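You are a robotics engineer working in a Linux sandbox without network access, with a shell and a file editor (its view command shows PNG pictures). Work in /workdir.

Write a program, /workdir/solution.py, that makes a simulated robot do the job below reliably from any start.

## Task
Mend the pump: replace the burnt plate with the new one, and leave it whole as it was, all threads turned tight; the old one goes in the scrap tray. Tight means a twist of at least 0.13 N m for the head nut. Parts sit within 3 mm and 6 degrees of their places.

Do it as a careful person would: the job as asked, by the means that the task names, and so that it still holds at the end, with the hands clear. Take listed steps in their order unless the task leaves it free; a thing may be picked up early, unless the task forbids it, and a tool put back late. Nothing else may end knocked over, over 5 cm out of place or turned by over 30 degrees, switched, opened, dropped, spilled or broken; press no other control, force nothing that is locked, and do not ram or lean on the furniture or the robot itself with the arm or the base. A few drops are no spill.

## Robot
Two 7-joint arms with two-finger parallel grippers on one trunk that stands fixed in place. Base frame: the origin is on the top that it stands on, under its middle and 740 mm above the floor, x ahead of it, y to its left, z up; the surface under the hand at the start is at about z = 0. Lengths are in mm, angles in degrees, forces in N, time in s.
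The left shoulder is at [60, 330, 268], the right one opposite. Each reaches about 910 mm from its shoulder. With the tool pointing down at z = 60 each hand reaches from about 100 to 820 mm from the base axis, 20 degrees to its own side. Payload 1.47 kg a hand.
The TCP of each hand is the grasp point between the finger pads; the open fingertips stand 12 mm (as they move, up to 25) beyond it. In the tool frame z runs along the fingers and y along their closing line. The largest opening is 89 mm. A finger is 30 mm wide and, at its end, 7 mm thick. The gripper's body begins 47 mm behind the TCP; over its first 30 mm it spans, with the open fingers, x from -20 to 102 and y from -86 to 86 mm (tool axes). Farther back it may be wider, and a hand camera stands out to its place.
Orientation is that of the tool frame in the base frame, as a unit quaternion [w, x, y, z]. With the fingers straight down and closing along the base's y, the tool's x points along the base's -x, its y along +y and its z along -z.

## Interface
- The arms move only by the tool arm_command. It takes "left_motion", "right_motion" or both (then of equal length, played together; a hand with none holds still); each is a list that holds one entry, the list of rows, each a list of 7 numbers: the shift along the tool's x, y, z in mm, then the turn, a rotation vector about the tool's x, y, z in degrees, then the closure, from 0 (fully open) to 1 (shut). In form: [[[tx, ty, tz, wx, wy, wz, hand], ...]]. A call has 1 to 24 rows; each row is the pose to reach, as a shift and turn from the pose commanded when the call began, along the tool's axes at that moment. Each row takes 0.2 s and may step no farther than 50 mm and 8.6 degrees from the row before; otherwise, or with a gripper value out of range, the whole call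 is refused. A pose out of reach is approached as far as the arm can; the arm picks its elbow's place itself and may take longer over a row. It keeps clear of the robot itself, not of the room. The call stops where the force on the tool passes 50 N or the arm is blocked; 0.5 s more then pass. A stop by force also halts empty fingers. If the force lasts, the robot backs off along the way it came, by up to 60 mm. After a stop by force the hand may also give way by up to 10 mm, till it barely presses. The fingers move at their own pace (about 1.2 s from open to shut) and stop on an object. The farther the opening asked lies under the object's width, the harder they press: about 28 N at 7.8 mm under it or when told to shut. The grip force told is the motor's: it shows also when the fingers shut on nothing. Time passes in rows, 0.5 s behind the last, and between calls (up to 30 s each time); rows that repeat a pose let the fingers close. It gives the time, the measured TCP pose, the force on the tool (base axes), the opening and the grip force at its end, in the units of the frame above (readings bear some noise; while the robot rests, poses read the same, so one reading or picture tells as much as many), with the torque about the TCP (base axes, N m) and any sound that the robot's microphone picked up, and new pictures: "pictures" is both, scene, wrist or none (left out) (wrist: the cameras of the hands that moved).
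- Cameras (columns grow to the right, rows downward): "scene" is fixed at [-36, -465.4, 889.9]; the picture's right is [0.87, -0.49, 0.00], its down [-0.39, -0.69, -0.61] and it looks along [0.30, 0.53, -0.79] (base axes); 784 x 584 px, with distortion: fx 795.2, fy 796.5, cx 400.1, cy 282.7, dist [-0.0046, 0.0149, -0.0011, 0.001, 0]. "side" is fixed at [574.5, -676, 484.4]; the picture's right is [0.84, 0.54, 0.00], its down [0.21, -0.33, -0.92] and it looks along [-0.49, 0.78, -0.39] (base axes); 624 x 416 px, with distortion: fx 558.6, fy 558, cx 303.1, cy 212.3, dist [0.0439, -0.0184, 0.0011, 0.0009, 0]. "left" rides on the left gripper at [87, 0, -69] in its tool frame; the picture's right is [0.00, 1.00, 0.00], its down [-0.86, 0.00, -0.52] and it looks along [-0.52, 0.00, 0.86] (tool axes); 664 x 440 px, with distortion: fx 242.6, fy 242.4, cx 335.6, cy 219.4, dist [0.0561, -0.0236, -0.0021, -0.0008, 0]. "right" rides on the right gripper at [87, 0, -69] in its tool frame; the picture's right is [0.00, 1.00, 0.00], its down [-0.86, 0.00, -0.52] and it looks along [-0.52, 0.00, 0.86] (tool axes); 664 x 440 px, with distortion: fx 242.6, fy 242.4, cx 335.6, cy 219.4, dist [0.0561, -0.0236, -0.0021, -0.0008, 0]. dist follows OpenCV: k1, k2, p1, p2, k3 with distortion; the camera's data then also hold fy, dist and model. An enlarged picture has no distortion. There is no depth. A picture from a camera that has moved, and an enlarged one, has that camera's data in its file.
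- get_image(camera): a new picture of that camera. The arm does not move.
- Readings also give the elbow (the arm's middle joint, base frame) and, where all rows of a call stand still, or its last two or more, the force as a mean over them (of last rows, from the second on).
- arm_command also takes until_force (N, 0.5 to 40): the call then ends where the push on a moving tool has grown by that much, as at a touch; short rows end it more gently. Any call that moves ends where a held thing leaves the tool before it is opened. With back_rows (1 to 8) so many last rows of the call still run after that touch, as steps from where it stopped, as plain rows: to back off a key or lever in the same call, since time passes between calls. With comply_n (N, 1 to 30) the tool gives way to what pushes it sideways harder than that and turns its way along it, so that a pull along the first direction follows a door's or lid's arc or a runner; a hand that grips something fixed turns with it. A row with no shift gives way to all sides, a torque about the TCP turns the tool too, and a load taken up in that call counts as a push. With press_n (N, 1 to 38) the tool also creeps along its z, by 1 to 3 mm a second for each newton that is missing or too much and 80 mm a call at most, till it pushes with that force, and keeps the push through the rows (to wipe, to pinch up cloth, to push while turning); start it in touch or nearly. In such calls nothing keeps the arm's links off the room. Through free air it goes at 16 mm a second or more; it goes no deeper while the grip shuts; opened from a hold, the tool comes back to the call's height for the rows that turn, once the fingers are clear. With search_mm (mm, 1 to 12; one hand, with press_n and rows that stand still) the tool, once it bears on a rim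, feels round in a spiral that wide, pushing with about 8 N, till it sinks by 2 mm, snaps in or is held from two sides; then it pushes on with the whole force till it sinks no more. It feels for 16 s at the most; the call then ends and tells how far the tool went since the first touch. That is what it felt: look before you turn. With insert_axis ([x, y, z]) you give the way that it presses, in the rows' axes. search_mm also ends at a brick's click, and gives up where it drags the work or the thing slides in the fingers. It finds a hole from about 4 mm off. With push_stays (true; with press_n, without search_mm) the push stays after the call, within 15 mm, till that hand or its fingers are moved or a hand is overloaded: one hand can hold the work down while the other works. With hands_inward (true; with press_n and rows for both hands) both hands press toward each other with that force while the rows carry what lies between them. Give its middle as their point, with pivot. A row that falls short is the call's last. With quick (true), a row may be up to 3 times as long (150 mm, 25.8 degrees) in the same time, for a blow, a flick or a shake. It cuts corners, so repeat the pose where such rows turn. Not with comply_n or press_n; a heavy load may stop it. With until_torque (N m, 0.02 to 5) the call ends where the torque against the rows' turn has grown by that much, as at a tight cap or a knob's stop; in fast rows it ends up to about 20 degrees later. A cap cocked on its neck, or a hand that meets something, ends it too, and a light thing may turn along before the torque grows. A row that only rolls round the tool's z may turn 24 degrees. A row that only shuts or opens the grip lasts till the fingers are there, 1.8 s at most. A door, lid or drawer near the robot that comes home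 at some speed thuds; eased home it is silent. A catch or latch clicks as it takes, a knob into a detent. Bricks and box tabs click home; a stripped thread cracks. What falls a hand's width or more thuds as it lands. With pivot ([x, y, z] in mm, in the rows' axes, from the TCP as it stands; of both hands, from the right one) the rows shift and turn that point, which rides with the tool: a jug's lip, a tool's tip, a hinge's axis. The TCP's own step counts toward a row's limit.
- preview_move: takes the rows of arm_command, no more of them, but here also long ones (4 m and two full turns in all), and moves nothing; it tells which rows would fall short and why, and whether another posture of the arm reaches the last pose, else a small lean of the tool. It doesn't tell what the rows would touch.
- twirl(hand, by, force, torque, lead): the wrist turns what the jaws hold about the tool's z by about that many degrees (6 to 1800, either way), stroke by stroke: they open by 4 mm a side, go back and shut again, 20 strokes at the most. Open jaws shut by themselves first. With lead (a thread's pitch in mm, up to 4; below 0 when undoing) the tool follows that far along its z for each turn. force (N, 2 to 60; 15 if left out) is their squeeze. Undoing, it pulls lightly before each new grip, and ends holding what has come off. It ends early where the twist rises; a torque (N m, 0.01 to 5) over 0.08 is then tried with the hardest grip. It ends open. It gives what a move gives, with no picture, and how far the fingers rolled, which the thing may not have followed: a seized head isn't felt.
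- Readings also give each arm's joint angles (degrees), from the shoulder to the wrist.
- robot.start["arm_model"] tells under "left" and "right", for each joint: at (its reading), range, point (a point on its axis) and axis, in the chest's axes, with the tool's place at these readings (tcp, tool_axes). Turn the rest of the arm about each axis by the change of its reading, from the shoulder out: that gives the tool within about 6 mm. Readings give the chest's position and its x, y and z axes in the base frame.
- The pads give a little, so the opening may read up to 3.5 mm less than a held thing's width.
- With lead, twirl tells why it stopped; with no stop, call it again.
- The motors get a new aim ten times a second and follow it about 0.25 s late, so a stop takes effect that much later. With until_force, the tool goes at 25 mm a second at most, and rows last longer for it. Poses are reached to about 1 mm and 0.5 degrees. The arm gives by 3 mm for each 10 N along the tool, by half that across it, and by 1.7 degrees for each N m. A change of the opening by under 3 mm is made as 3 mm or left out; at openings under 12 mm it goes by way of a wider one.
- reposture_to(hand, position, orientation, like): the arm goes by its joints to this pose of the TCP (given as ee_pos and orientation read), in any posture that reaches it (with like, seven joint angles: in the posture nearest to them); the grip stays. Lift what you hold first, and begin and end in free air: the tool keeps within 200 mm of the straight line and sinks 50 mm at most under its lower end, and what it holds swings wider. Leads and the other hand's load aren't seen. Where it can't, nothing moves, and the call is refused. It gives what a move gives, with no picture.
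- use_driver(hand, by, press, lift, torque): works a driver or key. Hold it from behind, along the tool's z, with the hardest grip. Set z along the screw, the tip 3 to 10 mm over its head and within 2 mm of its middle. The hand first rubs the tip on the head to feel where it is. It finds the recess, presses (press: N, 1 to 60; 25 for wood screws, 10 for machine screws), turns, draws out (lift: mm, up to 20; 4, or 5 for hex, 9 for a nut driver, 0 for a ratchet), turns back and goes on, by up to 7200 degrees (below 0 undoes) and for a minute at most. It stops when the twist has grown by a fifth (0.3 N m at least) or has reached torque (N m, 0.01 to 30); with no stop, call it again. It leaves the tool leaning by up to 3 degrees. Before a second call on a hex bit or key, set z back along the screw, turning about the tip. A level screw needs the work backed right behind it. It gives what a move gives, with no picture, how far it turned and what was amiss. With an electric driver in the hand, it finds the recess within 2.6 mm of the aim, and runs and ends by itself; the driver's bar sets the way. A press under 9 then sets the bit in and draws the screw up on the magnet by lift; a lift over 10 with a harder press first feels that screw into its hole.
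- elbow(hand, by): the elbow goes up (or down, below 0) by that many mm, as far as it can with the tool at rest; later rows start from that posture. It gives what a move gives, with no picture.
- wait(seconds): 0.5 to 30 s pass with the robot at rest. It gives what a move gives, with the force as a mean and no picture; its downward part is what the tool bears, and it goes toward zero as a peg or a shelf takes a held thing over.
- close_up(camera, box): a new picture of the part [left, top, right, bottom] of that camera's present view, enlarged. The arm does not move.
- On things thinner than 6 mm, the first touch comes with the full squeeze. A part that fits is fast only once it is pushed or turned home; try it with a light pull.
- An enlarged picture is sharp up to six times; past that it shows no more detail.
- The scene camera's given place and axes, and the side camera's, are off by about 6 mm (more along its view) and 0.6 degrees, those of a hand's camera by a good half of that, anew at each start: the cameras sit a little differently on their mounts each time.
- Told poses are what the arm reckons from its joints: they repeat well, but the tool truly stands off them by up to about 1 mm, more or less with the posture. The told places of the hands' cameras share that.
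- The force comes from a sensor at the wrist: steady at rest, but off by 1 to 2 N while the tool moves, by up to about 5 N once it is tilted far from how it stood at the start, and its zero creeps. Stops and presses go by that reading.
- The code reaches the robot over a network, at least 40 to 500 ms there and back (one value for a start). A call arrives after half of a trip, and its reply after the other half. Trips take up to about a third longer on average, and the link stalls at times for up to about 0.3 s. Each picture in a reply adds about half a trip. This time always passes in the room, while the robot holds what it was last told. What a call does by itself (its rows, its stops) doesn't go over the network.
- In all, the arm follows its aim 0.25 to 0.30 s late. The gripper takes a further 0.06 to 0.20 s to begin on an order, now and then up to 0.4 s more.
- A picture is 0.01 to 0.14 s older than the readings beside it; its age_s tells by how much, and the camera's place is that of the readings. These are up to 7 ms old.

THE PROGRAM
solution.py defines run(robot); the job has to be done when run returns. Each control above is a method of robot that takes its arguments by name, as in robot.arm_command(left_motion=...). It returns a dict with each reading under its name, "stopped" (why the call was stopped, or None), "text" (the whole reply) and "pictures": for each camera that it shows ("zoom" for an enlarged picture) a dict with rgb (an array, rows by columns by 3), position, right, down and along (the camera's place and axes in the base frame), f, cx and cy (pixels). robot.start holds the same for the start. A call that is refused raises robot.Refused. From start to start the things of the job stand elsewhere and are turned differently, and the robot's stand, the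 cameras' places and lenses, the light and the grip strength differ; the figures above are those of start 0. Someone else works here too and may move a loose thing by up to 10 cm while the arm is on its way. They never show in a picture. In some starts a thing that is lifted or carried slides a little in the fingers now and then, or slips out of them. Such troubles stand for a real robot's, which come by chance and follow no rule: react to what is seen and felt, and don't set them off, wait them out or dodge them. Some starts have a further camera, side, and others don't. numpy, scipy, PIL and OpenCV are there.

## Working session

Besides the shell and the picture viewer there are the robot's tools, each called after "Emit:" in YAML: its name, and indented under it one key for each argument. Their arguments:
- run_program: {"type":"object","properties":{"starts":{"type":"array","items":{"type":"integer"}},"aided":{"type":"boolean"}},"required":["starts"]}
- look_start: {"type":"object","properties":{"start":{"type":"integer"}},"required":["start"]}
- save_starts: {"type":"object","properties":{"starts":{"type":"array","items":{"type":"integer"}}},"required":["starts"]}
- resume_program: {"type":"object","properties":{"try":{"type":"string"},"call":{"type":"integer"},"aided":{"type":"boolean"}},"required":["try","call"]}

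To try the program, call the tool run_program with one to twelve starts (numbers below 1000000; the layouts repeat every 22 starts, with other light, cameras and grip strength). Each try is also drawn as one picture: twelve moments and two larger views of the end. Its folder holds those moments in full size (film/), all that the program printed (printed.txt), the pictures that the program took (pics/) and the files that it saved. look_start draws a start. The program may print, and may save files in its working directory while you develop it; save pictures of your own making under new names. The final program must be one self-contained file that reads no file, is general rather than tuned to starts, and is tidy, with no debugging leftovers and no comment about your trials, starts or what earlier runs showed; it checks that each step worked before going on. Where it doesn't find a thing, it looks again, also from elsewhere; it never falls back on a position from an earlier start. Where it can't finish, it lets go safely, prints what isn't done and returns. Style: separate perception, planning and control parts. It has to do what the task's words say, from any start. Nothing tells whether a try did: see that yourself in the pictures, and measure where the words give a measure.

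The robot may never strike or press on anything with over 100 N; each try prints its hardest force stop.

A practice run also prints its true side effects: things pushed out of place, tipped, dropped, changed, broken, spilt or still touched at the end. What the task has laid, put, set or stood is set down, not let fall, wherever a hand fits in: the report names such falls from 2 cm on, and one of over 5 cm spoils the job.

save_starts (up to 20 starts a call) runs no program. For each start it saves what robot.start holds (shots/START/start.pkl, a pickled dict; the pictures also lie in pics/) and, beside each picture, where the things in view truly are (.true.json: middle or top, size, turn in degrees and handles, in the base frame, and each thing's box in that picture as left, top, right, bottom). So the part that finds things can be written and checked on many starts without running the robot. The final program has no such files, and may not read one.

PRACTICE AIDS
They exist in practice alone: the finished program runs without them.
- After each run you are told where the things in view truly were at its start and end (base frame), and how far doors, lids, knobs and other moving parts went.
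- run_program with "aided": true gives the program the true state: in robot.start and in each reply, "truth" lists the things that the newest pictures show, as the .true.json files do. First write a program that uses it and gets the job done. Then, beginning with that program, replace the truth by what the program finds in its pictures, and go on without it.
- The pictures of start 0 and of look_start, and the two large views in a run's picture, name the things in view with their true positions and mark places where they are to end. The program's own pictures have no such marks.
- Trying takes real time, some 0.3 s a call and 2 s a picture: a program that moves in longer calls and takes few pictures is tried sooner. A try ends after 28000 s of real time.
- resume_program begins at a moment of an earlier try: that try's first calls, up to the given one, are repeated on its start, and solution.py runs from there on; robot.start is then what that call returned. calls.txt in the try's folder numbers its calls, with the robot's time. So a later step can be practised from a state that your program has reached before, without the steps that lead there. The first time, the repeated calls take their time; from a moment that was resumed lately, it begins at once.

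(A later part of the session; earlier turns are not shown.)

```bash
cd /workdir && cut -c1-260 runs/012_start7/log.txt | sed -n 1,125p
```

```text
1 arm l t5 20 [ -26.8  119.6  -24.9    0.    -0.  -141.8    0. ]  p [343.3, 68.3, 395.1] hd -38.2 F [0.1, -0.4, 0.1] T [0.04, 0.01, 0.0] w 88.8 J7 3 ez 564 
2 elb l t6 0   p [343.2, 68.5, 395.2] hd -38.2 F [0.0, -0.4, -0.1] T [0.05, 0.01, 0.01] w 88.8 J7 3 ez 564 
3 arm l t8 6 [-14.1 -29.   -4.7  -0.1  -0.1 -38.2   0. ]  p [349.8, 100.4, 399.5] hd -0.1 F [0.0, 0.0, 0.1] T [0.0, 0.0, 0.0] w 88.8 J7 36 ez 562 
4 elb l t9 0   p [349.8, 100.3, 399.5] hd -0.2 F [-0.2, 0.0, 0.0] T [-0.01, -0.03, 0.0] w 88.8 J7 36 ez 562 
6 arm l t14 14 [  -0.7 -229.7   -1.9    0.3    0.2   -0.2    0. ]  p [348.9, 330.1, 401.2] hd 0.1 F [-0.3, -0.1, -0.1] T [0.02, -0.04, 0.0] w 88.8 J7 11 ez 536 
7 elb l t15 0   p [349.0, 329.7, 401.2] hd 0.0 F [-0.3, -0.2, 0.0] T [0.03, -0.03, 0.0] w 88.8 J7 11 ez 536 
9 arm l t19 14 [   1.  -230.3    3.    -0.5    0.1    0.     0. ]  p [348.9, 560.5, 399.7] hd 0.2 F [0.3, -0.2, 0.0] T [0.03, 0.04, 0.0] w 88.8 J7 -19 ez 543 
10 elb l t21 0   p [349.2, 560.0, 399.5] hd 0.2 F [-0.3, -0.1, -0.2] T [0.02, -0.05, 0.01] w 88.8 J7 -29 ez 557 
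12 arm l t26 20 [-363.8  -76.7  -18.3    0.5    0.2  -94.4    0. ]  p [-14.4, 635.4, 416.6] hd 94.6 F [0.1, -0.1, -0.3] T [0.04, 0.01, 0.0] w 88.8 J7 17 ez 520 
13 elb l t28 0   p [-14.6, 635.5, 416.4] hd 94.6 F [0.1, -0.3, -0.3] T [0.04, 0.02, 0.0] w 88.8 J7 2 ez 544 
14 arm l t30 7 [  32.8 -113.1   -3.5    0.    -0.2  -25.4    0. ]  p [-130.6, 658.7, 420.0] hd 119.9 F [0.1, -0.2, 0.0] T [0.03, 0.01, 0.0] w 88.8 J7 9 ez 559 
15 elb l t32 0   p [-130.3, 658.6, 419.9] hd 119.7 F [0.2, -0.3, -0.1] T [0.05, 0.03, 0.01] w 88.8 J7 9 ez 559 
16 arm r t37 22 [-152.9  342.2  -43.3    0.    -0.   -97.6    0. ]  p [221.9, -388.3, 367.7] hd -82.3 F [-0.1, -0.4, -0.4] T [0.07, 0.0, 0.0] w 88.8 J7 44 ez 457 
17 elb r t38 0   p [221.4, -387.7, 367.2] hd -82.5 F [-0.2, -0.1, -0.5] T [0.02, -0.02, 0.01] w 88.8 J7 51 ez 462 
18 arm r t43 18 [-268.2 -165.1  -34.     0.3   -0.   -82.5    0. ]  p [349.0, -100.3, 401.2] hd 0.2 F [0.4, 0.0, -0.3] T [0.02, 0.07, 0.0] w 88.8 J7 24 ez 552 
19 elb r t44 0   p [348.9, -100.3, 401.2] hd -0.0 F [0.0, -0.2, 0.0] T [0.03, 0.01, -0.01] w 88.8 J7 28 ez 556 
21 arm r t49 14 [  1.1 229.7   0.3  -0.2  -0.2   0.    0. ]  p [350.4, -330.6, 400.4] hd 0.3 F [0.1, -0.4, -0.2] T [0.06, 0.01, -0.01] w 88.8 J7 -2 ez 541 
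22 elb r t50 0   p [350.4, -330.3, 400.4] hd 0.3 F [0.2, -0.3, -0.2] T [0.05, 0.03, -0.02] w 88.8 J7 -2 ez 541 
24 arm r t54 14 [ -1.8 229.7   0.9   0.1   0.1   0.3   0. ]  p [349.2, -559.9, 399.8] hd -0.5 F [0.1, 0.0, -0.3] T [0.01, 0.02, 0.0] w 88.8 J7 -30 ez 559 
25 elb r t56 0   p [349.3, -559.9, 399.8] hd -0.5 F [0.1, 0.0, -0.3] T [0.0, 0.02, -0.01] w 88.8 J7 -30 ez 559 
27 arm r t61 20 [-363.7   78.3  -15.6    0.     0.2   94.2    0. ]  p [-15.1, -636.2, 414.8] hd -94.3 F [0.1, 0.2, -0.2] T [-0.03, 0.02, -0.01] w 88.8 J7 15 ez 525 
28 elb r t63 0   p [-14.9, -636.5, 414.8] hd -94.6 F [0.0, -0.3, -0.4] T [0.04, 0.0, -0.02] w 88.8 J7 -4 ez 549 
29 arm r t65 7 [ 31.8 112.9  -5.3  -0.1  -0.1  25.4   0. ]  p [-130.2, -659.1, 420.3] hd -119.8 F [0.1, -0.1, -0.6] T [0.0, 0.01, -0.01] w 88.8 J7 5 ez 562 
30 elb r t67 0   p [-129.8, -659.1, 420.3] hd -119.7 F [0.2, -0.1, -0.5] T [0.02, 0.03, -0.01] w 88.8 J7 5 ez 562 
  # search PUMP [ 193. -474.    0.   90.    0.] 0.53
  # search NEW_PLATE [ 313. -648.    0.  102.    0.] 0.78
  # search TRAY [ 190. -204.    0.   90.    0.] 0.65
>> measure_pump
31 arm r t74 20 [-317.2 -185.4  167.5   -0.     0.1   27.8    0. ]  p [188.8, -476.6, 253.0] hd -147.5 F [0.2, -0.2, -0.5] T [0.02, 0.03, 0.0] w 88.8 J7 69 ez 419 
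32 elb r t76 0   p [188.8, -476.6, 252.8] hd -147.5 F [0.4, -0.1, -0.4] T [0.03, 0.05, 0.0] w 88.8 J7 91 ez 455 
33 arm r t77 2 [-19.9  -0.   17.8   0.1   0.   -0.2   0. ]  p [206.0, -465.8, 235.2] hd -147.5 F [0.2, -0.2, -0.2] T [0.03, 0.03, 0.0] w 88.8 J7 94 ez 456 
34 elb r t78 0   p [206.0, -465.8, 235.1] hd -147.5 F [0.3, -0.3, 0.0] T [0.05, 0.04, 0.01] w 88.8 J7 104 ez 460 
  # 35 rest PUMP exp [ 193. -474.    0.   90.    0.] diff [ 9.98 -7.72  1.89 -0.22  0.08 -0.44] [0.82] TRUE [200.0, -470.0, 133.0] -90.0 0
37 arm r t85 17 [  18.    14.8    0.1    0.    -0.  -100.2    0. ]  p [182.8, -463.1, 235.2] hd -47.3 F [0.1, 0.3, 0.2] T [-0.05, 0.03, 0.0] w 88.8 J7 25 ez 412 
38 elb r t87 0   p [182.9, -462.9, 235.0] hd -47.3 F [0.2, -0.1, -0.2] T [0.01, 0.05, 0.01] w 88.8 J7 5 ez 438 
  # 39 rest PUMP exp [ 193. -474.    0.   90.    0.] diff [ 3.9  -1.17  2.34 -0.07 -0.21 -0.41] [0.85] TRUE [200.0, -470.0, 133.0] -90.0 0
41 arm r t94 17 [  17.6   14.9    0.     0.1    0.1 -100.     0. ]  p [183.9, -485.5, 235.4] hd 52.9 F [0.1, 0.2, -0.2] T [-0.03, 0.01, 0.01] w 88.8 J7 -74 ez 415 
42 elb r t95 0   p [183.8, -485.4, 235.0] hd 52.9 F [0.3, -0.3, -0.2] T [0.03, 0.06, 0.0] w 88.8 J7 -94 ez 455 
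  # 43 rest PUMP exp [ 193. -474.    0.   90.    0.] diff [-1.71 -7.94  1.98  0.29 -0.03 -0.49] [0.83] TRUE [200.0, -470.0, 133.0] -90.0 0
>> drag new plate
<< drag 5.5
>> grasp new plate
<< grasp 0.5 ('right', array([  0.  ,   0.  ,  24.34, 180.  , 180.  ]))
>> carry nut 1 set aside
>> unscrew nut 1
45 arm r t103 17 [ 40.  -51.   25.6  -0.3  -0.   93.7   0.7]  p [167.8, -423.3, 209.8] hd -40.7 F [0.4, 0.1, 0.1] T [-0.01, 0.05, 0.01] w 28.1 J7 -12 ez 373 
46 elb r t104 0   p [167.6, -423.3, 209.8] hd -40.7 F [0.3, 0.1, -0.2] T [-0.03, 0.04, 0.01] w 28.1 J7 -1 ez 377 
  # 47 rest NUT exp [ 167.3  -422.62  125.     89.49    0.  ] diff [-0.6   0.02  0.84  0.08  0.09  0.  ] [0.6] TRUE [167.0, -423.0, 133.0] -90.0 0
48 preview every row is in reach
49 arm r t108 6 [  0.    0.    0.    0.    0.  120.2   0.7]  p [167.4, -423.3, 209.6] hd -161.4 F [0.2, 0.5, -0.3] T [-0.08, 0.04, -0.02] w 28.1 J7 108 ez 372 
50 arm r t109 1 [ 0.4  0.8 29.9 -0.3 -0.1 -0.4  0.7]  p [166.5, -423.1, 180.8] hd -161.0 F [0.1, 0.3, -0.1] T [-0.05, 0.02, 0.0] w 28.1 J7 108 ez 363 
51 arm r t111 3 [-0.4  0.1 26.1  0.1  0.  -0.   0.7] {'until_force': 8.0} p [166.9, -422.9, 154.5] hd -160.9 F [0.5, 0.1, -0.5] T [-0.02, 0.09, 0.0] w 28.1 J7 109 ez 356 
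52 arm r t113 1 [0.  0.  0.  0.  0.  0.  0.9]  p [167.0, -423.0, 154.4] hd -161.0 F [1.6, -1.1, -0.3] T [0.07, 0.21, -0.06] w 19.1 J7 109 ez 355 
53 arm r t116 10 [  0.    0.   -1.    0.    0.  120.    0.9]  p [166.8, -423.1, 155.4] hd 79.6 F [-4.7, 0.8, 2.0] T [-0.03, 0.11, -0.03] w 19.1 J7 -74 ez 253 
54 arm r t118 1 [0.  0.  0.  0.  0.  0.  0.7]  p [166.8, -423.2, 155.4] hd 79.4 F [0.4, 0.3, -0.7] T [-0.04, 0.05, 0.01] w 28.1 J7 -74 ez 253 
55 arm r t121 11 [   0.     0.     0.     0.     0.  -119.4    0.7]  p [166.7, -422.6, 155.0] hd -161.5 F [0.4, 0.2, -0.8] T [-0.04, 0.06, 0.01] w 28.1 J7 109 ez 350 
56 arm r t123 1 [-0.1 -0.3 -0.7 -0.2  0.2 -0.5  0.7]  p [166.9, -422.9, 155.2] hd -160.7 F [0.0, -0.1, -0.5] T [0.0, 0.01, 0.01] w 28.1 J7 108 ez 358 
57 arm r t124 1 [0.  0.  0.  0.  0.  0.  0.9]  p [167.0, -423.1, 155.4] hd -160.7 F [0.5, -1.2, -0.3] T [-0.02, 0.03, 0.01] w 19.1 J7 108 ez 358 
58 arm r t127 10 [  0.    0.   -1.    0.    0.  120.    0.9]  p [167.0, -423.1, 156.0] hd 79.3 F [0.0, 0.7, -0.2] T [-0.01, -0.08, -0.02] w 19.1 J7 -74 ez 256 
59 arm r t129 1 [0.  0.  0.  0.  0.  0.  0.7]  p [167.0, -423.1, 156.0] hd 79.3 F [0.5, 0.3, -0.1] T [-0.05, 0.07, 0.0] w 28.1 J7 -74 ez 256 
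60 arm r t132 11 [   0.     0.     0.     0.     0.  -119.7    0.7]  p [166.9, -422.9, 156.3] hd -161.2 F [0.3, -0.3, 0.2] T [0.01, 0.05, -0.01] w 28.1 J7 109 ez 355 
61 arm r t133 1 [ 0.   0.1 -0.4  0.1 -0.3 -0.3  0.7]  p [167.2, -422.6, 156.2] hd -161.0 F [0.5, -0.1, -0.1] T [0.01, 0.08, 0.01] w 28.1 J7 109 ez 354 
62 arm r t135 1 [0.  0.  0.  0.  0.  0.  0.9]  p [167.2, -422.9, 156.1] hd -161.0 F [1.0, -1.9, 0.1] T [0.03, 0.12, -0.02] w 19.1 J7 109 ez 354 
63 arm r t138 10 [  0.    0.   -1.    0.    0.  120.    0.9]  p [167.0, -423.1, 157.3] hd 79.4 F [-5.0, 0.8, 1.3] T [0.01, 0.22, -0.01] w 18.9 J7 -73 ez 251 
64 arm r t139 1 [0.  0.  0.  0.  0.  0.  0.7]  p [167.0, -423.2, 157.3] hd 79.4 F [0.2, 0.0, -0.4] T [-0.02, 0.03, 0.0] w 28.1 J7 -74 ez 253 
65 arm r t142 11 [   0.     0.     0.     0.     0.  -119.5    0.7]  p [167.5, -422.5, 157.9] hd -161.5 F [0.6, -0.1, 0.4] T [-0.01, 0.08, 0.01] w 28.1 J7 109 ez 355 
66 arm r t144 1 [ 0.7 -0.1  0.2  0.1  0.  -0.5  0.7]  p [166.3, -422.9, 158.0] hd -160.8 F [0.6, 0.0, -0.3] T [-0.01, 0.09, 0.01] w 28.1 J7 108 ez 351 
67 arm r t145 1 [0.  0.  0.  0.  0.  0.  0.9]  p [166.4, -422.9, 158.0] hd -160.9 F [0.9, -0.4, -0.1] T [0.0, 0.1, -0.01] w 18.9 J7 108 ez 351 
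68 arm r t148 10 [  0.    0.   -1.    0.    0.  120.    0.9]  p [166.6, -423.6, 158.8] hd 79.4 F [3.4, -1.5, -0.4] T [0.02, 0.17, -0.03] w 17.2 J7 -73 ez 250 
69 arm r t150 1 [0.  0.  0.  0.  0.  0.  0.7]  p [166.3, -422.7, 158.9] hd 79.1 F [1.0, -0.2, -0.2] T [0.02, 0.15, 0.0] w 28.3 J7 -73 ez 250 
70 arm r t153 11 [   0.     0.     0.     0.     0.  -119.8    0.7]  p [166.6, -423.2, 159.0] hd -161.4 F [0.5, 0.2, -0.2] T [-0.04, 0.07, 0.01] w 28.3 J7 109 ez 353 
71 arm r t154 1 [-0.3  0.2  0.3 -0.3 -0.2 -0.4  0.7]  p [166.6, -423.2, 158.3] hd -160.9 F [0.6, 0.2, -0.7] T [-0.04, 0.08, 0.01] w 28.3 J7 108 ez 357 
72 arm r t156 1 [0.  0.  0.  0.  0.  0.  0.9]  p [166.7, -423.2, 158.3] hd -161.0 F [0.7, -0.1, -0.8] T [-0.05, 0.09, 0.01] w 17.2 J7 108 ez 357 
73 arm r t159 10 [  0.    0.   -1.    0.    0.  120.    0.9]  p [166.8, -422.7, 159.3] hd 79.4 F [0.3, 1.7, -0.1] T [-0.03, 0.06, 0.03] w 16.8 J7 -73 ez 252 
74 arm r t160 1 [0.  0.  0.  0.  0.  0.  0.7]  p [166.8, -422.6, 159.3] hd 79.3 F [0.4, 0.4, -0.7] T [-0.07, 0.05, 0.0] w 28.3 J7 -73 ez 253 
75 arm r t163 11 [   0.     0.     0.     0.     0.  -119.8    0.7]  p [167.0, -422.4, 158.8] hd -161.2 F [0.4, 0.1, -0.2] T [-0.01, 0.06, -0.01] w 28.3 J7 108 ez 354 
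76 arm r t164 1 [ 0.3 -0.4 -0.9 -0.   0.  -0.3  0.7]  p [166.4, -423.5, 160.0] hd -160.8 F [0.3, 0.0, -0.1] T [-0.01, 0.04, -0.01] w 28.3 J7 108 ez 357 
77 arm r t166 1 [0.  0.  0.  0.  0.  0.  0.9]  p [166.3, -423.2, 159.7] hd -160.8 F [-0.6, 1.8, -0.4] T [0.04, 0.07, -0.01] w 16.8 J7 108 ez 356 
78 arm r t169 10 [  0.    0.   -1.    0.    0.  120.    0.9]  p [166.9, -422.6, 160.6] hd 79.7 F [3.1, 4.4, -0.2] T [-0.03, 0.09, -0.01] w 16.8 J7 -73 ez 251 
79 arm r t171 1 [0.  0.  0.  0.  0.  0.  0.7]  p [166.9, -422.7, 160.6] hd 79.6 F [0.7, 0.1, -0.7] T [-0.02, 0.1, 0.02] w 28.3 J7 -73 ez 252 
80 arm r t174 11 [   0.     0.     0.     0.     0.  -119.5    0.7]  p [167.1, -423.4, 161.0] hd -161.2 F [1.0, -0.2, -0.5] T [0.0, 0.14, -0.01] w 28.3 J7 108 ez 356 
81 arm r t175 1 [ 0.1  0.6  0.3  0.1  0.  -0.3  0.7]  p [166.1, -422.2, 160.7] hd -160.9 F [0.8, 0.1, -0.2] T [-0.02, 0.11, 0.0] w 28.3 J7 108 ez 355 
82 arm r t177 1 [0.  0.  0.  0.  0.  0.  0.9]  p [166.4, -422.9, 160.7] hd -160.9 F [1.4, -2.5, -0.3] T [-0.09, 0.08, 0.01] w 17.2 J7 108 ez 355 
83 arm r t180 10 [  0.    0.   -1.    0.    0.  120.    0.9]  p [167.0, -422.4, 161.6] hd 79.5 F [4.4, 2.6, -0.2] T [0.03, 0.12, -0.01] w 16.8 J7 -72 ez 249 
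84 arm r t181 2 [ 0.   0.  -1.5  0.   0.   0.   0.9]  p [167.0, -422.4, 161.6] hd 79.6 F [5.6, 0.5, -5.2] T [0.06, -0.01, -0.01] w 16.8 J7 -73 ez 249 
85 arm r t182 1 [ 0.   0.  -0.  -0.  -0.   0.2  0.9]  p [167.0, -422.4, 161.6] hd 79.6 F [5.5, 0.5, -5.2] T [0.06, -0.02, -0.01] w 16.8 J7 -73 ez 249 
86 arm r t184 1 [0.  0.  0.  0.  0.  0.  0.7]  p [167.0, -422.4, 161.5] hd 79.9 F [0.4, -0.2, -0.4] T [0.01, 0.04, 0.0] w 28.3 J7 -73 ez 249 
87 arm r t187 11 [   0.     0.     0.     0.     0.  -119.3    0.7]  p [166.5, -422.6, 162.8] hd -161.9 F [0.8, 0.3, -0.1] T [-0.04, 0.11, 0.01] w 28.3 J7 110 ez 356 
88 arm r t188 1 [-0.2 -0.4  1.1 -0.   0.2 -0.9  0.7]  p [166.5, -422.5, 161.5] hd -160.8 F [0.7, 0.0, -0.5] T [-0.01, 0.1, 0.01] w 28.3 J7 109 ez 357 
89 arm r t190 1 [0.  0.  0.  0.  0.  0.  0.9]  p [166.6, -423.0, 161.8] hd -160.8 F [0.4, -0.4, -0.4] T [0.01, 0.05, 0.0] w 17.2 J7 109 ez 357 
90 arm r t193 10 [  0.    0.   -1.    0.    0.  120.    0.9]  p [166.8, -422.4, 163.0] hd 79.3 F [-1.0, 2.4, 0.4] T [0.0, 0.02, 0.02] w 16.8 J7 -71 ez 248 
91 arm r t194 2 [ 0.   0.  -1.5  0.   0.   0.   0.9]  p [166.8, -422.4, 163.0] hd 79.1 F [0.5, -0.8, -6.1] T [-0.03, 0.03, -0.01] w 16.8 J7 -71 ez 248 
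92 arm r t196 1 [ 0.   0.  -0.   0.   0.  -0.2  0.9]  p [166.8, -422.4, 163.0] hd 79.1 F [0.0, -0.5, -6.5] T [-0.05, 0.01, 0.0] w 16.8 J7 -71 ez 248 
93 arm r t197 1 [0.  0.  0.  0.  0.  0.  0.7]  p [166.8, -422.5, 163.1] hd 79.1 F [0.2, 0.0, 0.1] T [-0.01, 0.02, -0.01] w 28.3 J7 -71 ez 248 
94 arm r t200 11 [   0.     0.     0.     0.     0.  -120.     0.7]  p [166.7, -423.2, 164.4] hd -160.9 F [0.3, -0.1, -0.1] T [-0.02, 0.05, 0.0] w 28.3 J7 109 ez 361 
95 arm r t202 1 [-0.3  0.3  1.7  0.3 -0.2  0.1  0.7]  p [166.9, -423.0, 163.5] hd -160.7 F [0.8, -0.1, -0.3] T [0.0, 0.11, -0.01] w 28.3 J7 109 ez 356 
96 arm r t203 1 [0.  0.  0.  0.  0.  0.  0.9]  p [166.8, -422.9, 163.5] hd -161.1 F [0.2, 0.7, -0.5] T [0.01, 0.08, 0.0] w 16.8 J7 109 ez 356 
97 arm r t206 10 [  0.    0.   -1.    0.    0.  120.    0.9]  p [166.9, -423.2, 164.5] hd 79.3 F [0.6, 0.3, 0.0] T [0.05, 0.07, 0.0] w 16.8 J7 -71 ez 246 
98 arm r t208 2 [ 0.   0.  -1.5  0.   0.   0.   0.9]  p [166.9, -423.1, 165.5] hd 79.0 F [0.7, 0.0, -1.2] T [-0.01, 0.1, 0.0] w 16.8 J7 -71 ez 248 
99 arm r t209 3 [-0.1  0.  -4.   0.   0.  -0.3  0.9] {'until_force': 4.0} p [166.8, -423.1, 169.5] hd 79.5 F [0.3, -0.2, -0.4] T [0.03, 0.04, -0.02] w 16.8 J7 -71 ez 250 
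100 arm r t210 1 [-0.1  0.1  5.   0.2 -0.   0.2  0.9]  p [166.9, -422.9, 164.6] hd 79.4 F [0.4, 0.4, -0.3] T [0.06, 0.06, 0.02] w 16.8 J7 -71 ez 247 
101 arm r t212 6 [  0.1   0.2 -54.1  -0.    0.   -0.    0.9] {'until_force': 18.0} p [166.9, -422.8, 164.6] hd 79.4 F [0.8, -1.1, 0.4] T [0.08, 0.18, -0.01] w 16.8 J7 -72 ez 249 ["stopped in row 2 (right hand): the force on the tool changed by as much as was a
!! SETBACK in unscrew it did not come up freely
!! SETBACK in carry it did not come up freely
>> carry nut 1 set aside
  # 102 held NUT exp [ 167.03 -422.77  134.9    79.45    0.26] diff [ 0.68 -0.14  0.05 -0.08  0.04  0.  ] [0.9, 0.9, 0.9] TRUE [167.0, -423.0, 142.0] -70.0 0
>> set_down nut 1
103 arm r t214 22 [-32.9 160.8  80.6   0.1  -0.2 109.4   0.9]  p [179.5, -427.8, 193.5] hd 71.0 F [0.4, 0.0, -0.2] T [-0.02, 0.05, -0.01] w 8.7 J7 -63 ez 299 ['stopped in row 3 (right hand): the held thing left the tool; the commanded pose is now the measured 
!! SETBACK in set_down the arm was stopped on its way
!! SETBACK in carry the arm was stopped on its way
>> carry nut 1 set aside
>> grasp nut 1
<< grasp inf None
!! SETBACK in carry no hand can get at it
>> carry nut 1 set aside
>> grasp nut 1
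<< grasp inf None
!! SETBACK in carry no hand can get at it
>> carry nut 1 set aside
>> grasp nut 1
<< grasp inf None
!! SETBACK in carry no hand can get at it
>> carry nut 1 set aside
>> grasp nut 1
<< grasp inf None
```

```bash
cd /workdir && ls && wc -l src/*.py && cat dev/build.sh && cat dev/log.py && cat src/1_models.py
```

```text
dev
pics
runs
shots
solution.py
src
start0
tools
view
  254 src/1_models.py
  333 src/2_perception.py
  339 src/3_planning.py
  134 src/4_control.py
  467 src/5_job.py
 1527 total
cd /workdir; cat src/[0-9]*.py > dev/sol.py; cp dev/sol.py solution.py; [ -n "$1" ] && cat "$@" >> solution.py; python3 -c "import solution"


# ---- dev logging
import sys, time, pickle, traceback
np.set_printoptions(precision=2, suppress=True, linewidth=250)
_LOG = None; _N = [0]; _TRUTH = [None]
def L(*a):
    print(*a, file=_LOG, flush=True)
def _pz(p): return None if p is None else np.r_[p[:3, 3], yaw_of(p), tilt_of(p)]
class _Proxy:
    def __init__(s, r): s._r = r; s.start = r.start; s.Refused = r.Refused
    def __getattr__(s, name):
        f = getattr(s._r, name)
        def call(**k):
            _N[0] += 1
            try: r = f(**k)
            except s.Refused as e: L(_N[0], name, 'REFUSED', e, str(k)[:600]); raise
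            if r.get('truth'): _TRUTH[0] = r['truth']
            side = k.get('hand') or k.get('camera') or ('left' if 'left_motion' in k else 'right')
            extra = [l[:170] for l in r['text'].split('\n') if not l.startswith(('t:', 'left_', 'right_', 'chest', 'truth')) and 'joints allow' not in l]
            if name == 'preview_move': L(_N[0], 'preview', r['text'][:200].replace('\n', ' ')); return r
            if name in ('get_image', 'close_up'): return r
            g = lambda n: r[side + '_' + n]
            R = Rotation.from_quat(np.roll(g('orientation'), -1)).as_matrix()
            rows = k.get(side + '_motion', [[]])[0]
            if name == 'elbow': extra = []
            L(_N[0], name[:3], side[0], f't{r["t"]:.0f}', len(rows), np.round(rows[-1], 1) if rows else '', {a: b for a, b in k.items() if 'motion' not in a and a not in ('hand', 'by')} or '',
              'p', g('ee_pos'), f'hd {math.degrees(math.atan2(R[1,0],R[0,0])):.1f}', 'F', g('force'), 'T', g('torque'), 'w', g('width'), 'J7', round(g('joint angles')[6]), 'ez', round(g('elbow')[2]), extra or '')
            return r
        return call
_refine0 = refine; _Q = []
def refine(*a, **k):
    r = _refine0(*a, **k); _Q.append(round(r[1], 2)); return r
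def _name(shape): return next((n for n in ('NUT', 'SHROUD', 'HEAD', 'NEW_PLATE', 'BURNT_PLATE', 'TRAY', 'PUMP') if globals()[n].edges is shape.edges), '?')
_TN = dict(NUT='head nut', SHROUD='red air shroud', HEAD='finned cylinder head', NEW_PLATE='new plate', BURNT_PLATE='burnt plate', TRAY='scrap', PUMP='red air shroud')
def _tr(shape, p):
    c = [t for t in (_TRUTH[0] or []) if t['name'] == _TN[_name(shape)]]
    if not c: return ''
    t = min(c, key=lambda t: np.linalg.norm(np.array(t.get('centre', t.get('top')))[:2] - p[:2, 3]))
    return f"TRUE {t.get('centre', t.get('top'))} {t.get('yaw')} {t.get('tilt')}"
def _wrapfind(f, tag):
    def g(view, shape, expected, *a):
        _Q.clear(); p = f(view, shape, expected, *a)
        L('  #', _N[0], tag, _name(shape), 'exp', _pz(expected), 'diff', None if p is None else step_between(expected, p), _Q, _tr(shape, expected))
        if p is None or max(_Q) < 0.65 or (tag == 'held' and np.abs(step_between(expected, p)).max() > 3):
            v = copy.copy(view); v.rgb = view.rgb.astype(np.uint8)
            pickle.dump((dict(v.__dict__), _name(shape), expected, a), open(f'v{_N[0]}_{tag}.pkl', 'wb')); cv2.imwrite(f'v{_N[0]}_{tag}.png', v.rgb[..., ::-1])
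        return p
    return g
find_resting = _wrapfind(find_resting, 'rest'); find_held = _wrapfind(find_held, 'held')
_search0 = search
def search(views, shape, around, reach, *a):
    r = _search0(views, shape, around, reach, *a)
    if reach[0] > 100: L('  # search', _name(shape), _pz(r[0]), round(r[1], 2))
    return r
def _wrapm(cls, name, show=lambda r: ''):
    f = getattr(cls, name)
    def g(self, *a, **k):
        L('>>', name, *[getattr(x, 'name', x) for x in a if isinstance(x, (Thing, str))])
        try: r = f(self, *a, **k)
        except Setback as e: L('!! SETBACK in', name, e); raise
        if show(r): L('<<', name, show(r))
        return r
    setattr(cls, name, g)
for _m in ('carry', 'drag', 'find_again', 'unscrew', 'screw_on', 'fit', 'set_down', 'put_in_tray', 'tighten', 'inspect', 'measure_pump', 'leave'): _wrapm(Job, _m)
_wrapm(Planner, 'grasp', lambda r: f'{r[0]:.1f} {r[1] and (r[1][0], _pz(r[1][1]))}'); _wrapm(Planner, 'drag', lambda r: f'{r[0]:.1f}')
_run0 = run
def run(robot):
    global _LOG
    _LOG = open('log.txt', 'w'); t0 = time.time()
    try: _run0(_Proxy(robot))
    except Exception: L(traceback.format_exc()); print(traceback.format_exc()[-600:])
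    L('real', time.time() - t0)
"""Mends the pump: takes it apart, swaps the burnt valve plate for the new one and builds it up again.

Lengths are in mm, angles in degrees, forces in N. A pose is a 4 x 4 matrix in the base frame. A part's own
frame lies in the middle of its underside, with x along its length and z up.
"""
import copy
import math
from dataclasses import dataclass, replace
from functools import cached_property, lru_cache
from itertools import product

import cv2
import numpy as np
from scipy.optimize import least_squares
from scipy.spatial.transform import Rotation


# ======================================================================================================
# Geometry
# ======================================================================================================

def frame(position=(0.0, 0.0, 0.0), yaw=0.0, pitch=0.0):
    """The pose at a position that is turned by yaw about z and then by pitch about its own y."""
    cy, sy = math.cos(math.radians(yaw)), math.sin(math.radians(yaw))
    cp, sp = math.cos(math.radians(pitch)), math.sin(math.radians(pitch))
    return np.array([[cy * cp, -sy, cy * sp, position[0]],
                     [sy * cp, cy, sy * sp, position[1]],
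                     [-sp, 0.0, cp, position[2]],
                     [0.0, 0.0, 0.0, 1.0]])


def step_pose(step):
    """The pose for six numbers: a shift and a rotation vector."""
    pose = np.eye(4)
    pose[:3, :3] = Rotation.from_rotvec(step[3:], degrees=True).as_matrix()
    pose[:3, 3] = step[:3]
    return pose


def step_between(start, goal):
    """The shift and rotation vector, in the axes of start, that lead to goal."""
    change = np.linalg.solve(start, goal)
    return np.r_[change[:3, 3], Rotation.from_matrix(change[:3, :3]).as_rotvec(degrees=True)]


def transform(pose, points):
    return np.asarray(points, float) @ pose[:3, :3].T + pose[:3, 3]


def raised(pose, height):
    return frame((0.0, 0.0, height)) @ pose


def yaw_of(pose):
    return math.degrees(math.atan2(pose[1, 0], pose[0, 0]))


def tilt_of(pose):
    return math.degrees(math.acos(np.clip(pose[2, 2], -1.0, 1.0)))


def upright(pose):
    return frame(pose[:3, 3], yaw_of(pose))


def distance(pose, other):
    """How far two poses lie apart, seen from above."""
    return float(np.linalg.norm(pose[:2, 3] - other[:2, 3]))


def wrap(angle, period=360.0):
    return (angle + period / 2) % period - period / 2


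def lattice(x, y, z, spacing):
    """Points that fill a box, given by its three ranges."""
    axes = [np.linspace(a, b, math.ceil(abs(b - a) / spacing) + 1) for a, b in (x, y, z)]
    return np.stack(np.meshgrid(*axes), -1).reshape(-1, 3)


# ======================================================================================================
# What the things and the robot look like
# ======================================================================================================

STUDS = np.array([(47.0, 33.0), (-47.0, -33.0), (47.0, -33.0), (-47.0, 33.0)])    # in crosswise order
STUD_TOP = 136.5
THREAD_PITCH = 1.5
PLATE_SEAT, HEAD_SEAT, SHROUD_SEAT, NUT_SEAT = 80.0, 90.0, 122.0, 125.0
TRAY_FLOOR = 4.0
TRAY_INSIDE = np.array([82.0, 64.5])      # half its length and half its width

# An edge point is a row (x, y, z, normal x, normal y, side); the side says from where it can be seen.
ANY_SIDE, FAR_SIDE, NEAR_SIDE = 0, -1, 1


def arc(centre, radius, z, side=ANY_SIDE, span=(0.0, 360.0)):
    count = round(math.radians(span[1] - span[0]) * radius)
    angles = np.radians(np.linspace(*span, count, endpoint=False))
    normals = np.c_[np.cos(angles), np.sin(angles)]
    return np.c_[centre + radius * normals, np.full(count, z), normals, np.full(count, side)]


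def line(start, end, z, side=ANY_SIDE):
    """A straight edge whose normal points to its right."""
    along = np.subtract(end, start, dtype=float)
    length = np.linalg.norm(along)
    points = start + np.outer(np.linspace(0.08, 0.92, math.ceil(length / 2)), along)
    return np.c_[points, np.tile([z, along[1] / length, -along[0] / length, side], (len(points), 1))]


def rectangle(x, y, z):
    corners = [(x[0], y[0]), (x[1], y[0]), (x[1], y[1]), (x[0], y[1])]
    return np.vstack([line(a, b, z) for a, b in zip(corners, corners[1:] + corners[:1])])


def fourfold(rows):
    """Edge points or plain points together with their mirror images about x and y."""
    signs = [np.array([sx, sy, 1, sx, sy, 1])[:rows.shape[1]] for sx, sy in product((1, -1), (1, -1))]
    return np.vstack([rows * sign for sign in signs])


def flange_sides(z, side):
    return fourfold(np.vstack([line((59, 0), (59, 28), z, side), line((32, 26), (0, 26), z, side)]))


def flange_edges(thickness):
    """The edges of a flat part with four bored lugs."""
    edges = [fourfold(arc(STUDS[0], 5.75, thickness))]
    for z, side in ((thickness, FAR_SIDE), (0.0, NEAR_SIDE)):
        edges += [flange_sides(z, side), fourfold(arc(STUDS[0], 12.5, z, side, (-5.0, 190.0)))]
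    return np.vstack(edges)


def slot_edges(z):
    return np.vstack([rectangle((x - 1.6, x + 1.6), (-11, 11), z) for x in (-12, -4, 4, 12)])


def nut_edges(centre, z, bore):
    return np.vstack([arc(centre, bore, z), arc(centre, 8.22, z)])


def area(x, y, z):
    return fourfold(lattice(x, y, (z, z), 3.0))


def flange_blocks(height):
    return [((0, 59), (0, 26), height), ((35, 59), (21, 45), height)]


@dataclass(eq=False)
class Shape:
    """A kind of thing: how to know it in a picture, the room that it takes and how it is gripped."""
    edges: np.ndarray
    patches: dict                 # colour name -> level points that have this colour
    blocks: list                  # (x range, y range, height) in one quarter; the others mirror it
    period: float = 180.0         # the turn after which it looks the same
    width: float = 0.0            # between the faces that are gripped
    tip_height: float = 0.0       # of the fingertips over its underside
    play: float = 0.0             # how far the grip may lie off its middle

    @property
    def height(self):
        return max(block[2] for block in self.blocks)

    @property
    def radius(self):
        return max(math.hypot(x[1], y[1]) for x, y, _ in self.blocks)

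    @property
    def opening(self):
        """To which the jaws are set to come round it or to leave it."""
        return self.width + min(20.0, 0.65 * self.width)

    @cached_property
    def underside(self):
        return np.vstack([fourfold(lattice(x, y, (0, 0), 7.0)) for x, y, _ in self.blocks])

    @cached_property
    def outline(self):
        """Points on its underside and on its top."""
        return np.vstack([fourfold(lattice(x, y, (0, z), 200.0)) for x, y, z in self.blocks] + [self.underside])


NUT = Shape(
    edges=nut_edges((0, 0), 15.0, 5.75),
    patches={'bore': arc((0, 0), 3.0, 15.0)[:, :3]},
    blocks=[((0, 10), (0, 10), 15.0)], period=60.0, width=17.0, tip_height=4.4)
SHROUD = Shape(
    edges=np.vstack([flange_edges(3.0), slot_edges(22.0)]),
    patches={'red': area((38, 56), (0, 22), 3.0)},
    blocks=flange_blocks(3.0) + [((0, 20), (0, 17), 22.0)], width=34.0, tip_height=6.0, play=4.0)
HEAD = Shape(
    edges=np.vstack([fourfold(arc(STUDS[0], radius, 32.0)) for radius in (5.75, 12.0)]
                    + [rectangle((x - 1.5, x + 1.5), (-25, 25), 32.0) for x in range(-28, 29, 8)]),
    patches={'grey': fourfold(arc(STUDS[0], 9.0, 32.0)[:, :3])},
    blocks=flange_blocks(32.0) + [((59, 65), (0, 9), 18.0)], width=52.0, tip_height=6.4, play=8.0)
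NEW_PLATE = Shape(
    edges=np.vstack([flange_edges(10.0), fourfold(rectangle((9, 42), (6.5, 15.5), 10.0))]),
    patches={'blue': area((18, 39), (9, 13), 10.0), 'grey': area((0, 54), (0, 3), 10.0)},
    blocks=flange_blocks(10.0), width=52.0, tip_height=1.8, play=12.0)
BURNT_PLATE = Shape(
    edges=np.vstack([flange_edges(10.0), fourfold(rectangle((9, 24), (6.5, 15.5), 10.0))]),
    patches={'dark': area((0, 54), (0, 22), 10.0)},
    blocks=flange_blocks(10.0), width=52.0, tip_height=1.8, play=12.0)
TRAY = Shape(
    edges=rectangle((-85, 85), (-67.5, 67.5), 22.0),
    patches={'orange': np.vstack([area((66, 80), (0, 62), 22.0), area((0, 66), (50, 62), 22.0)])},
    blocks=[((0, 85), (64, 68), 22.0), ((81, 85), (0, 68), 22.0)])
PUMP = Shape(
    edges=np.vstack([nut_edges(stud, 140.0, 5.3) for stud in STUDS]
                    + [slot_edges(144.0), flange_sides(125.0, FAR_SIDE)]),
    patches={'red': area((38, 56), (0, 18), 125.0)},
    blocks=[((0, 86), (0, 51), 12.0), ((0, 76), (0, 32), 66.0), ((42, 52), (28, 38), STUD_TOP)]
    + flange_blocks(PLATE_SEAT))


@dataclass(eq=False)
class Thing:
    name: str
    shape: Shape
    pose: np.ndarray              # where it was last known to rest
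    seat: np.ndarray = None       # where it belongs on the pump
    fitted: bool = False          # whether it sits there now


BASES = {'left': np.array([60.0, 330.0]), 'right': np.array([60.0, -330.0])}
OUTWARD = {'left': 1.0, 'right': -1.0}        # along y
SHOULDER_HEIGHT = 268.0
WRIST_LENGTH, WRIST_OFFSET = 247.0, 76.0      # from the TCP back to the wrist, and from there aside
MAST = [((0.0, 0.0), 62.0, 140.0), ((-25.0, 0.0), 30.0, 600.0)]      # upright cylinders: centre, radius, top
FULL_OPENING = 89.0
FINGER_HALF_WIDTH = 15.0
POINTING_DOWN = np.diag([1.0, -1.0, -1.0, 1.0])


def fingertip_reach(opening):
    """How far the fingertips stand beyond the TCP."""
    return float(np.interp(opening, (5, 20, 40, 55, 70, 89), (24.9, 25.4, 24.3, 22.1, 18.9, 12.4)))


@lru_cache
def gripper_points(opening):
    """Points that fill the hand, in the tool frame."""
    half, tip = opening / 2, fingertip_reach(opening)
    boxes = [((-15, 15), (half, half + 8), (tip, tip - 20)),
             ((-15, 15), (half, half + 14), (tip - 25, tip - 40)),
             ((-15, 15), (half + 10, half + 24), (-22, -38)),
             ((-18, 18), (half + 20, half + 42), (-47, -77)),
             ((-22, 32), (0, 50), (-45, -45)),
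             ((-57, -30), (0, 18), (-79, -118)),
             ((75, 112), (0, 15), (-60, -100))]
    side = np.vstack([lattice(*box, 8.0) for box in boxes])
    wrist = [arc((0, 0), radius, z)[::8, :3] for radius, z in ((42, -110), (42, -160), (55, -215))]
    return np.vstack([side, side * [1, -1, 1]] + wrist)
```

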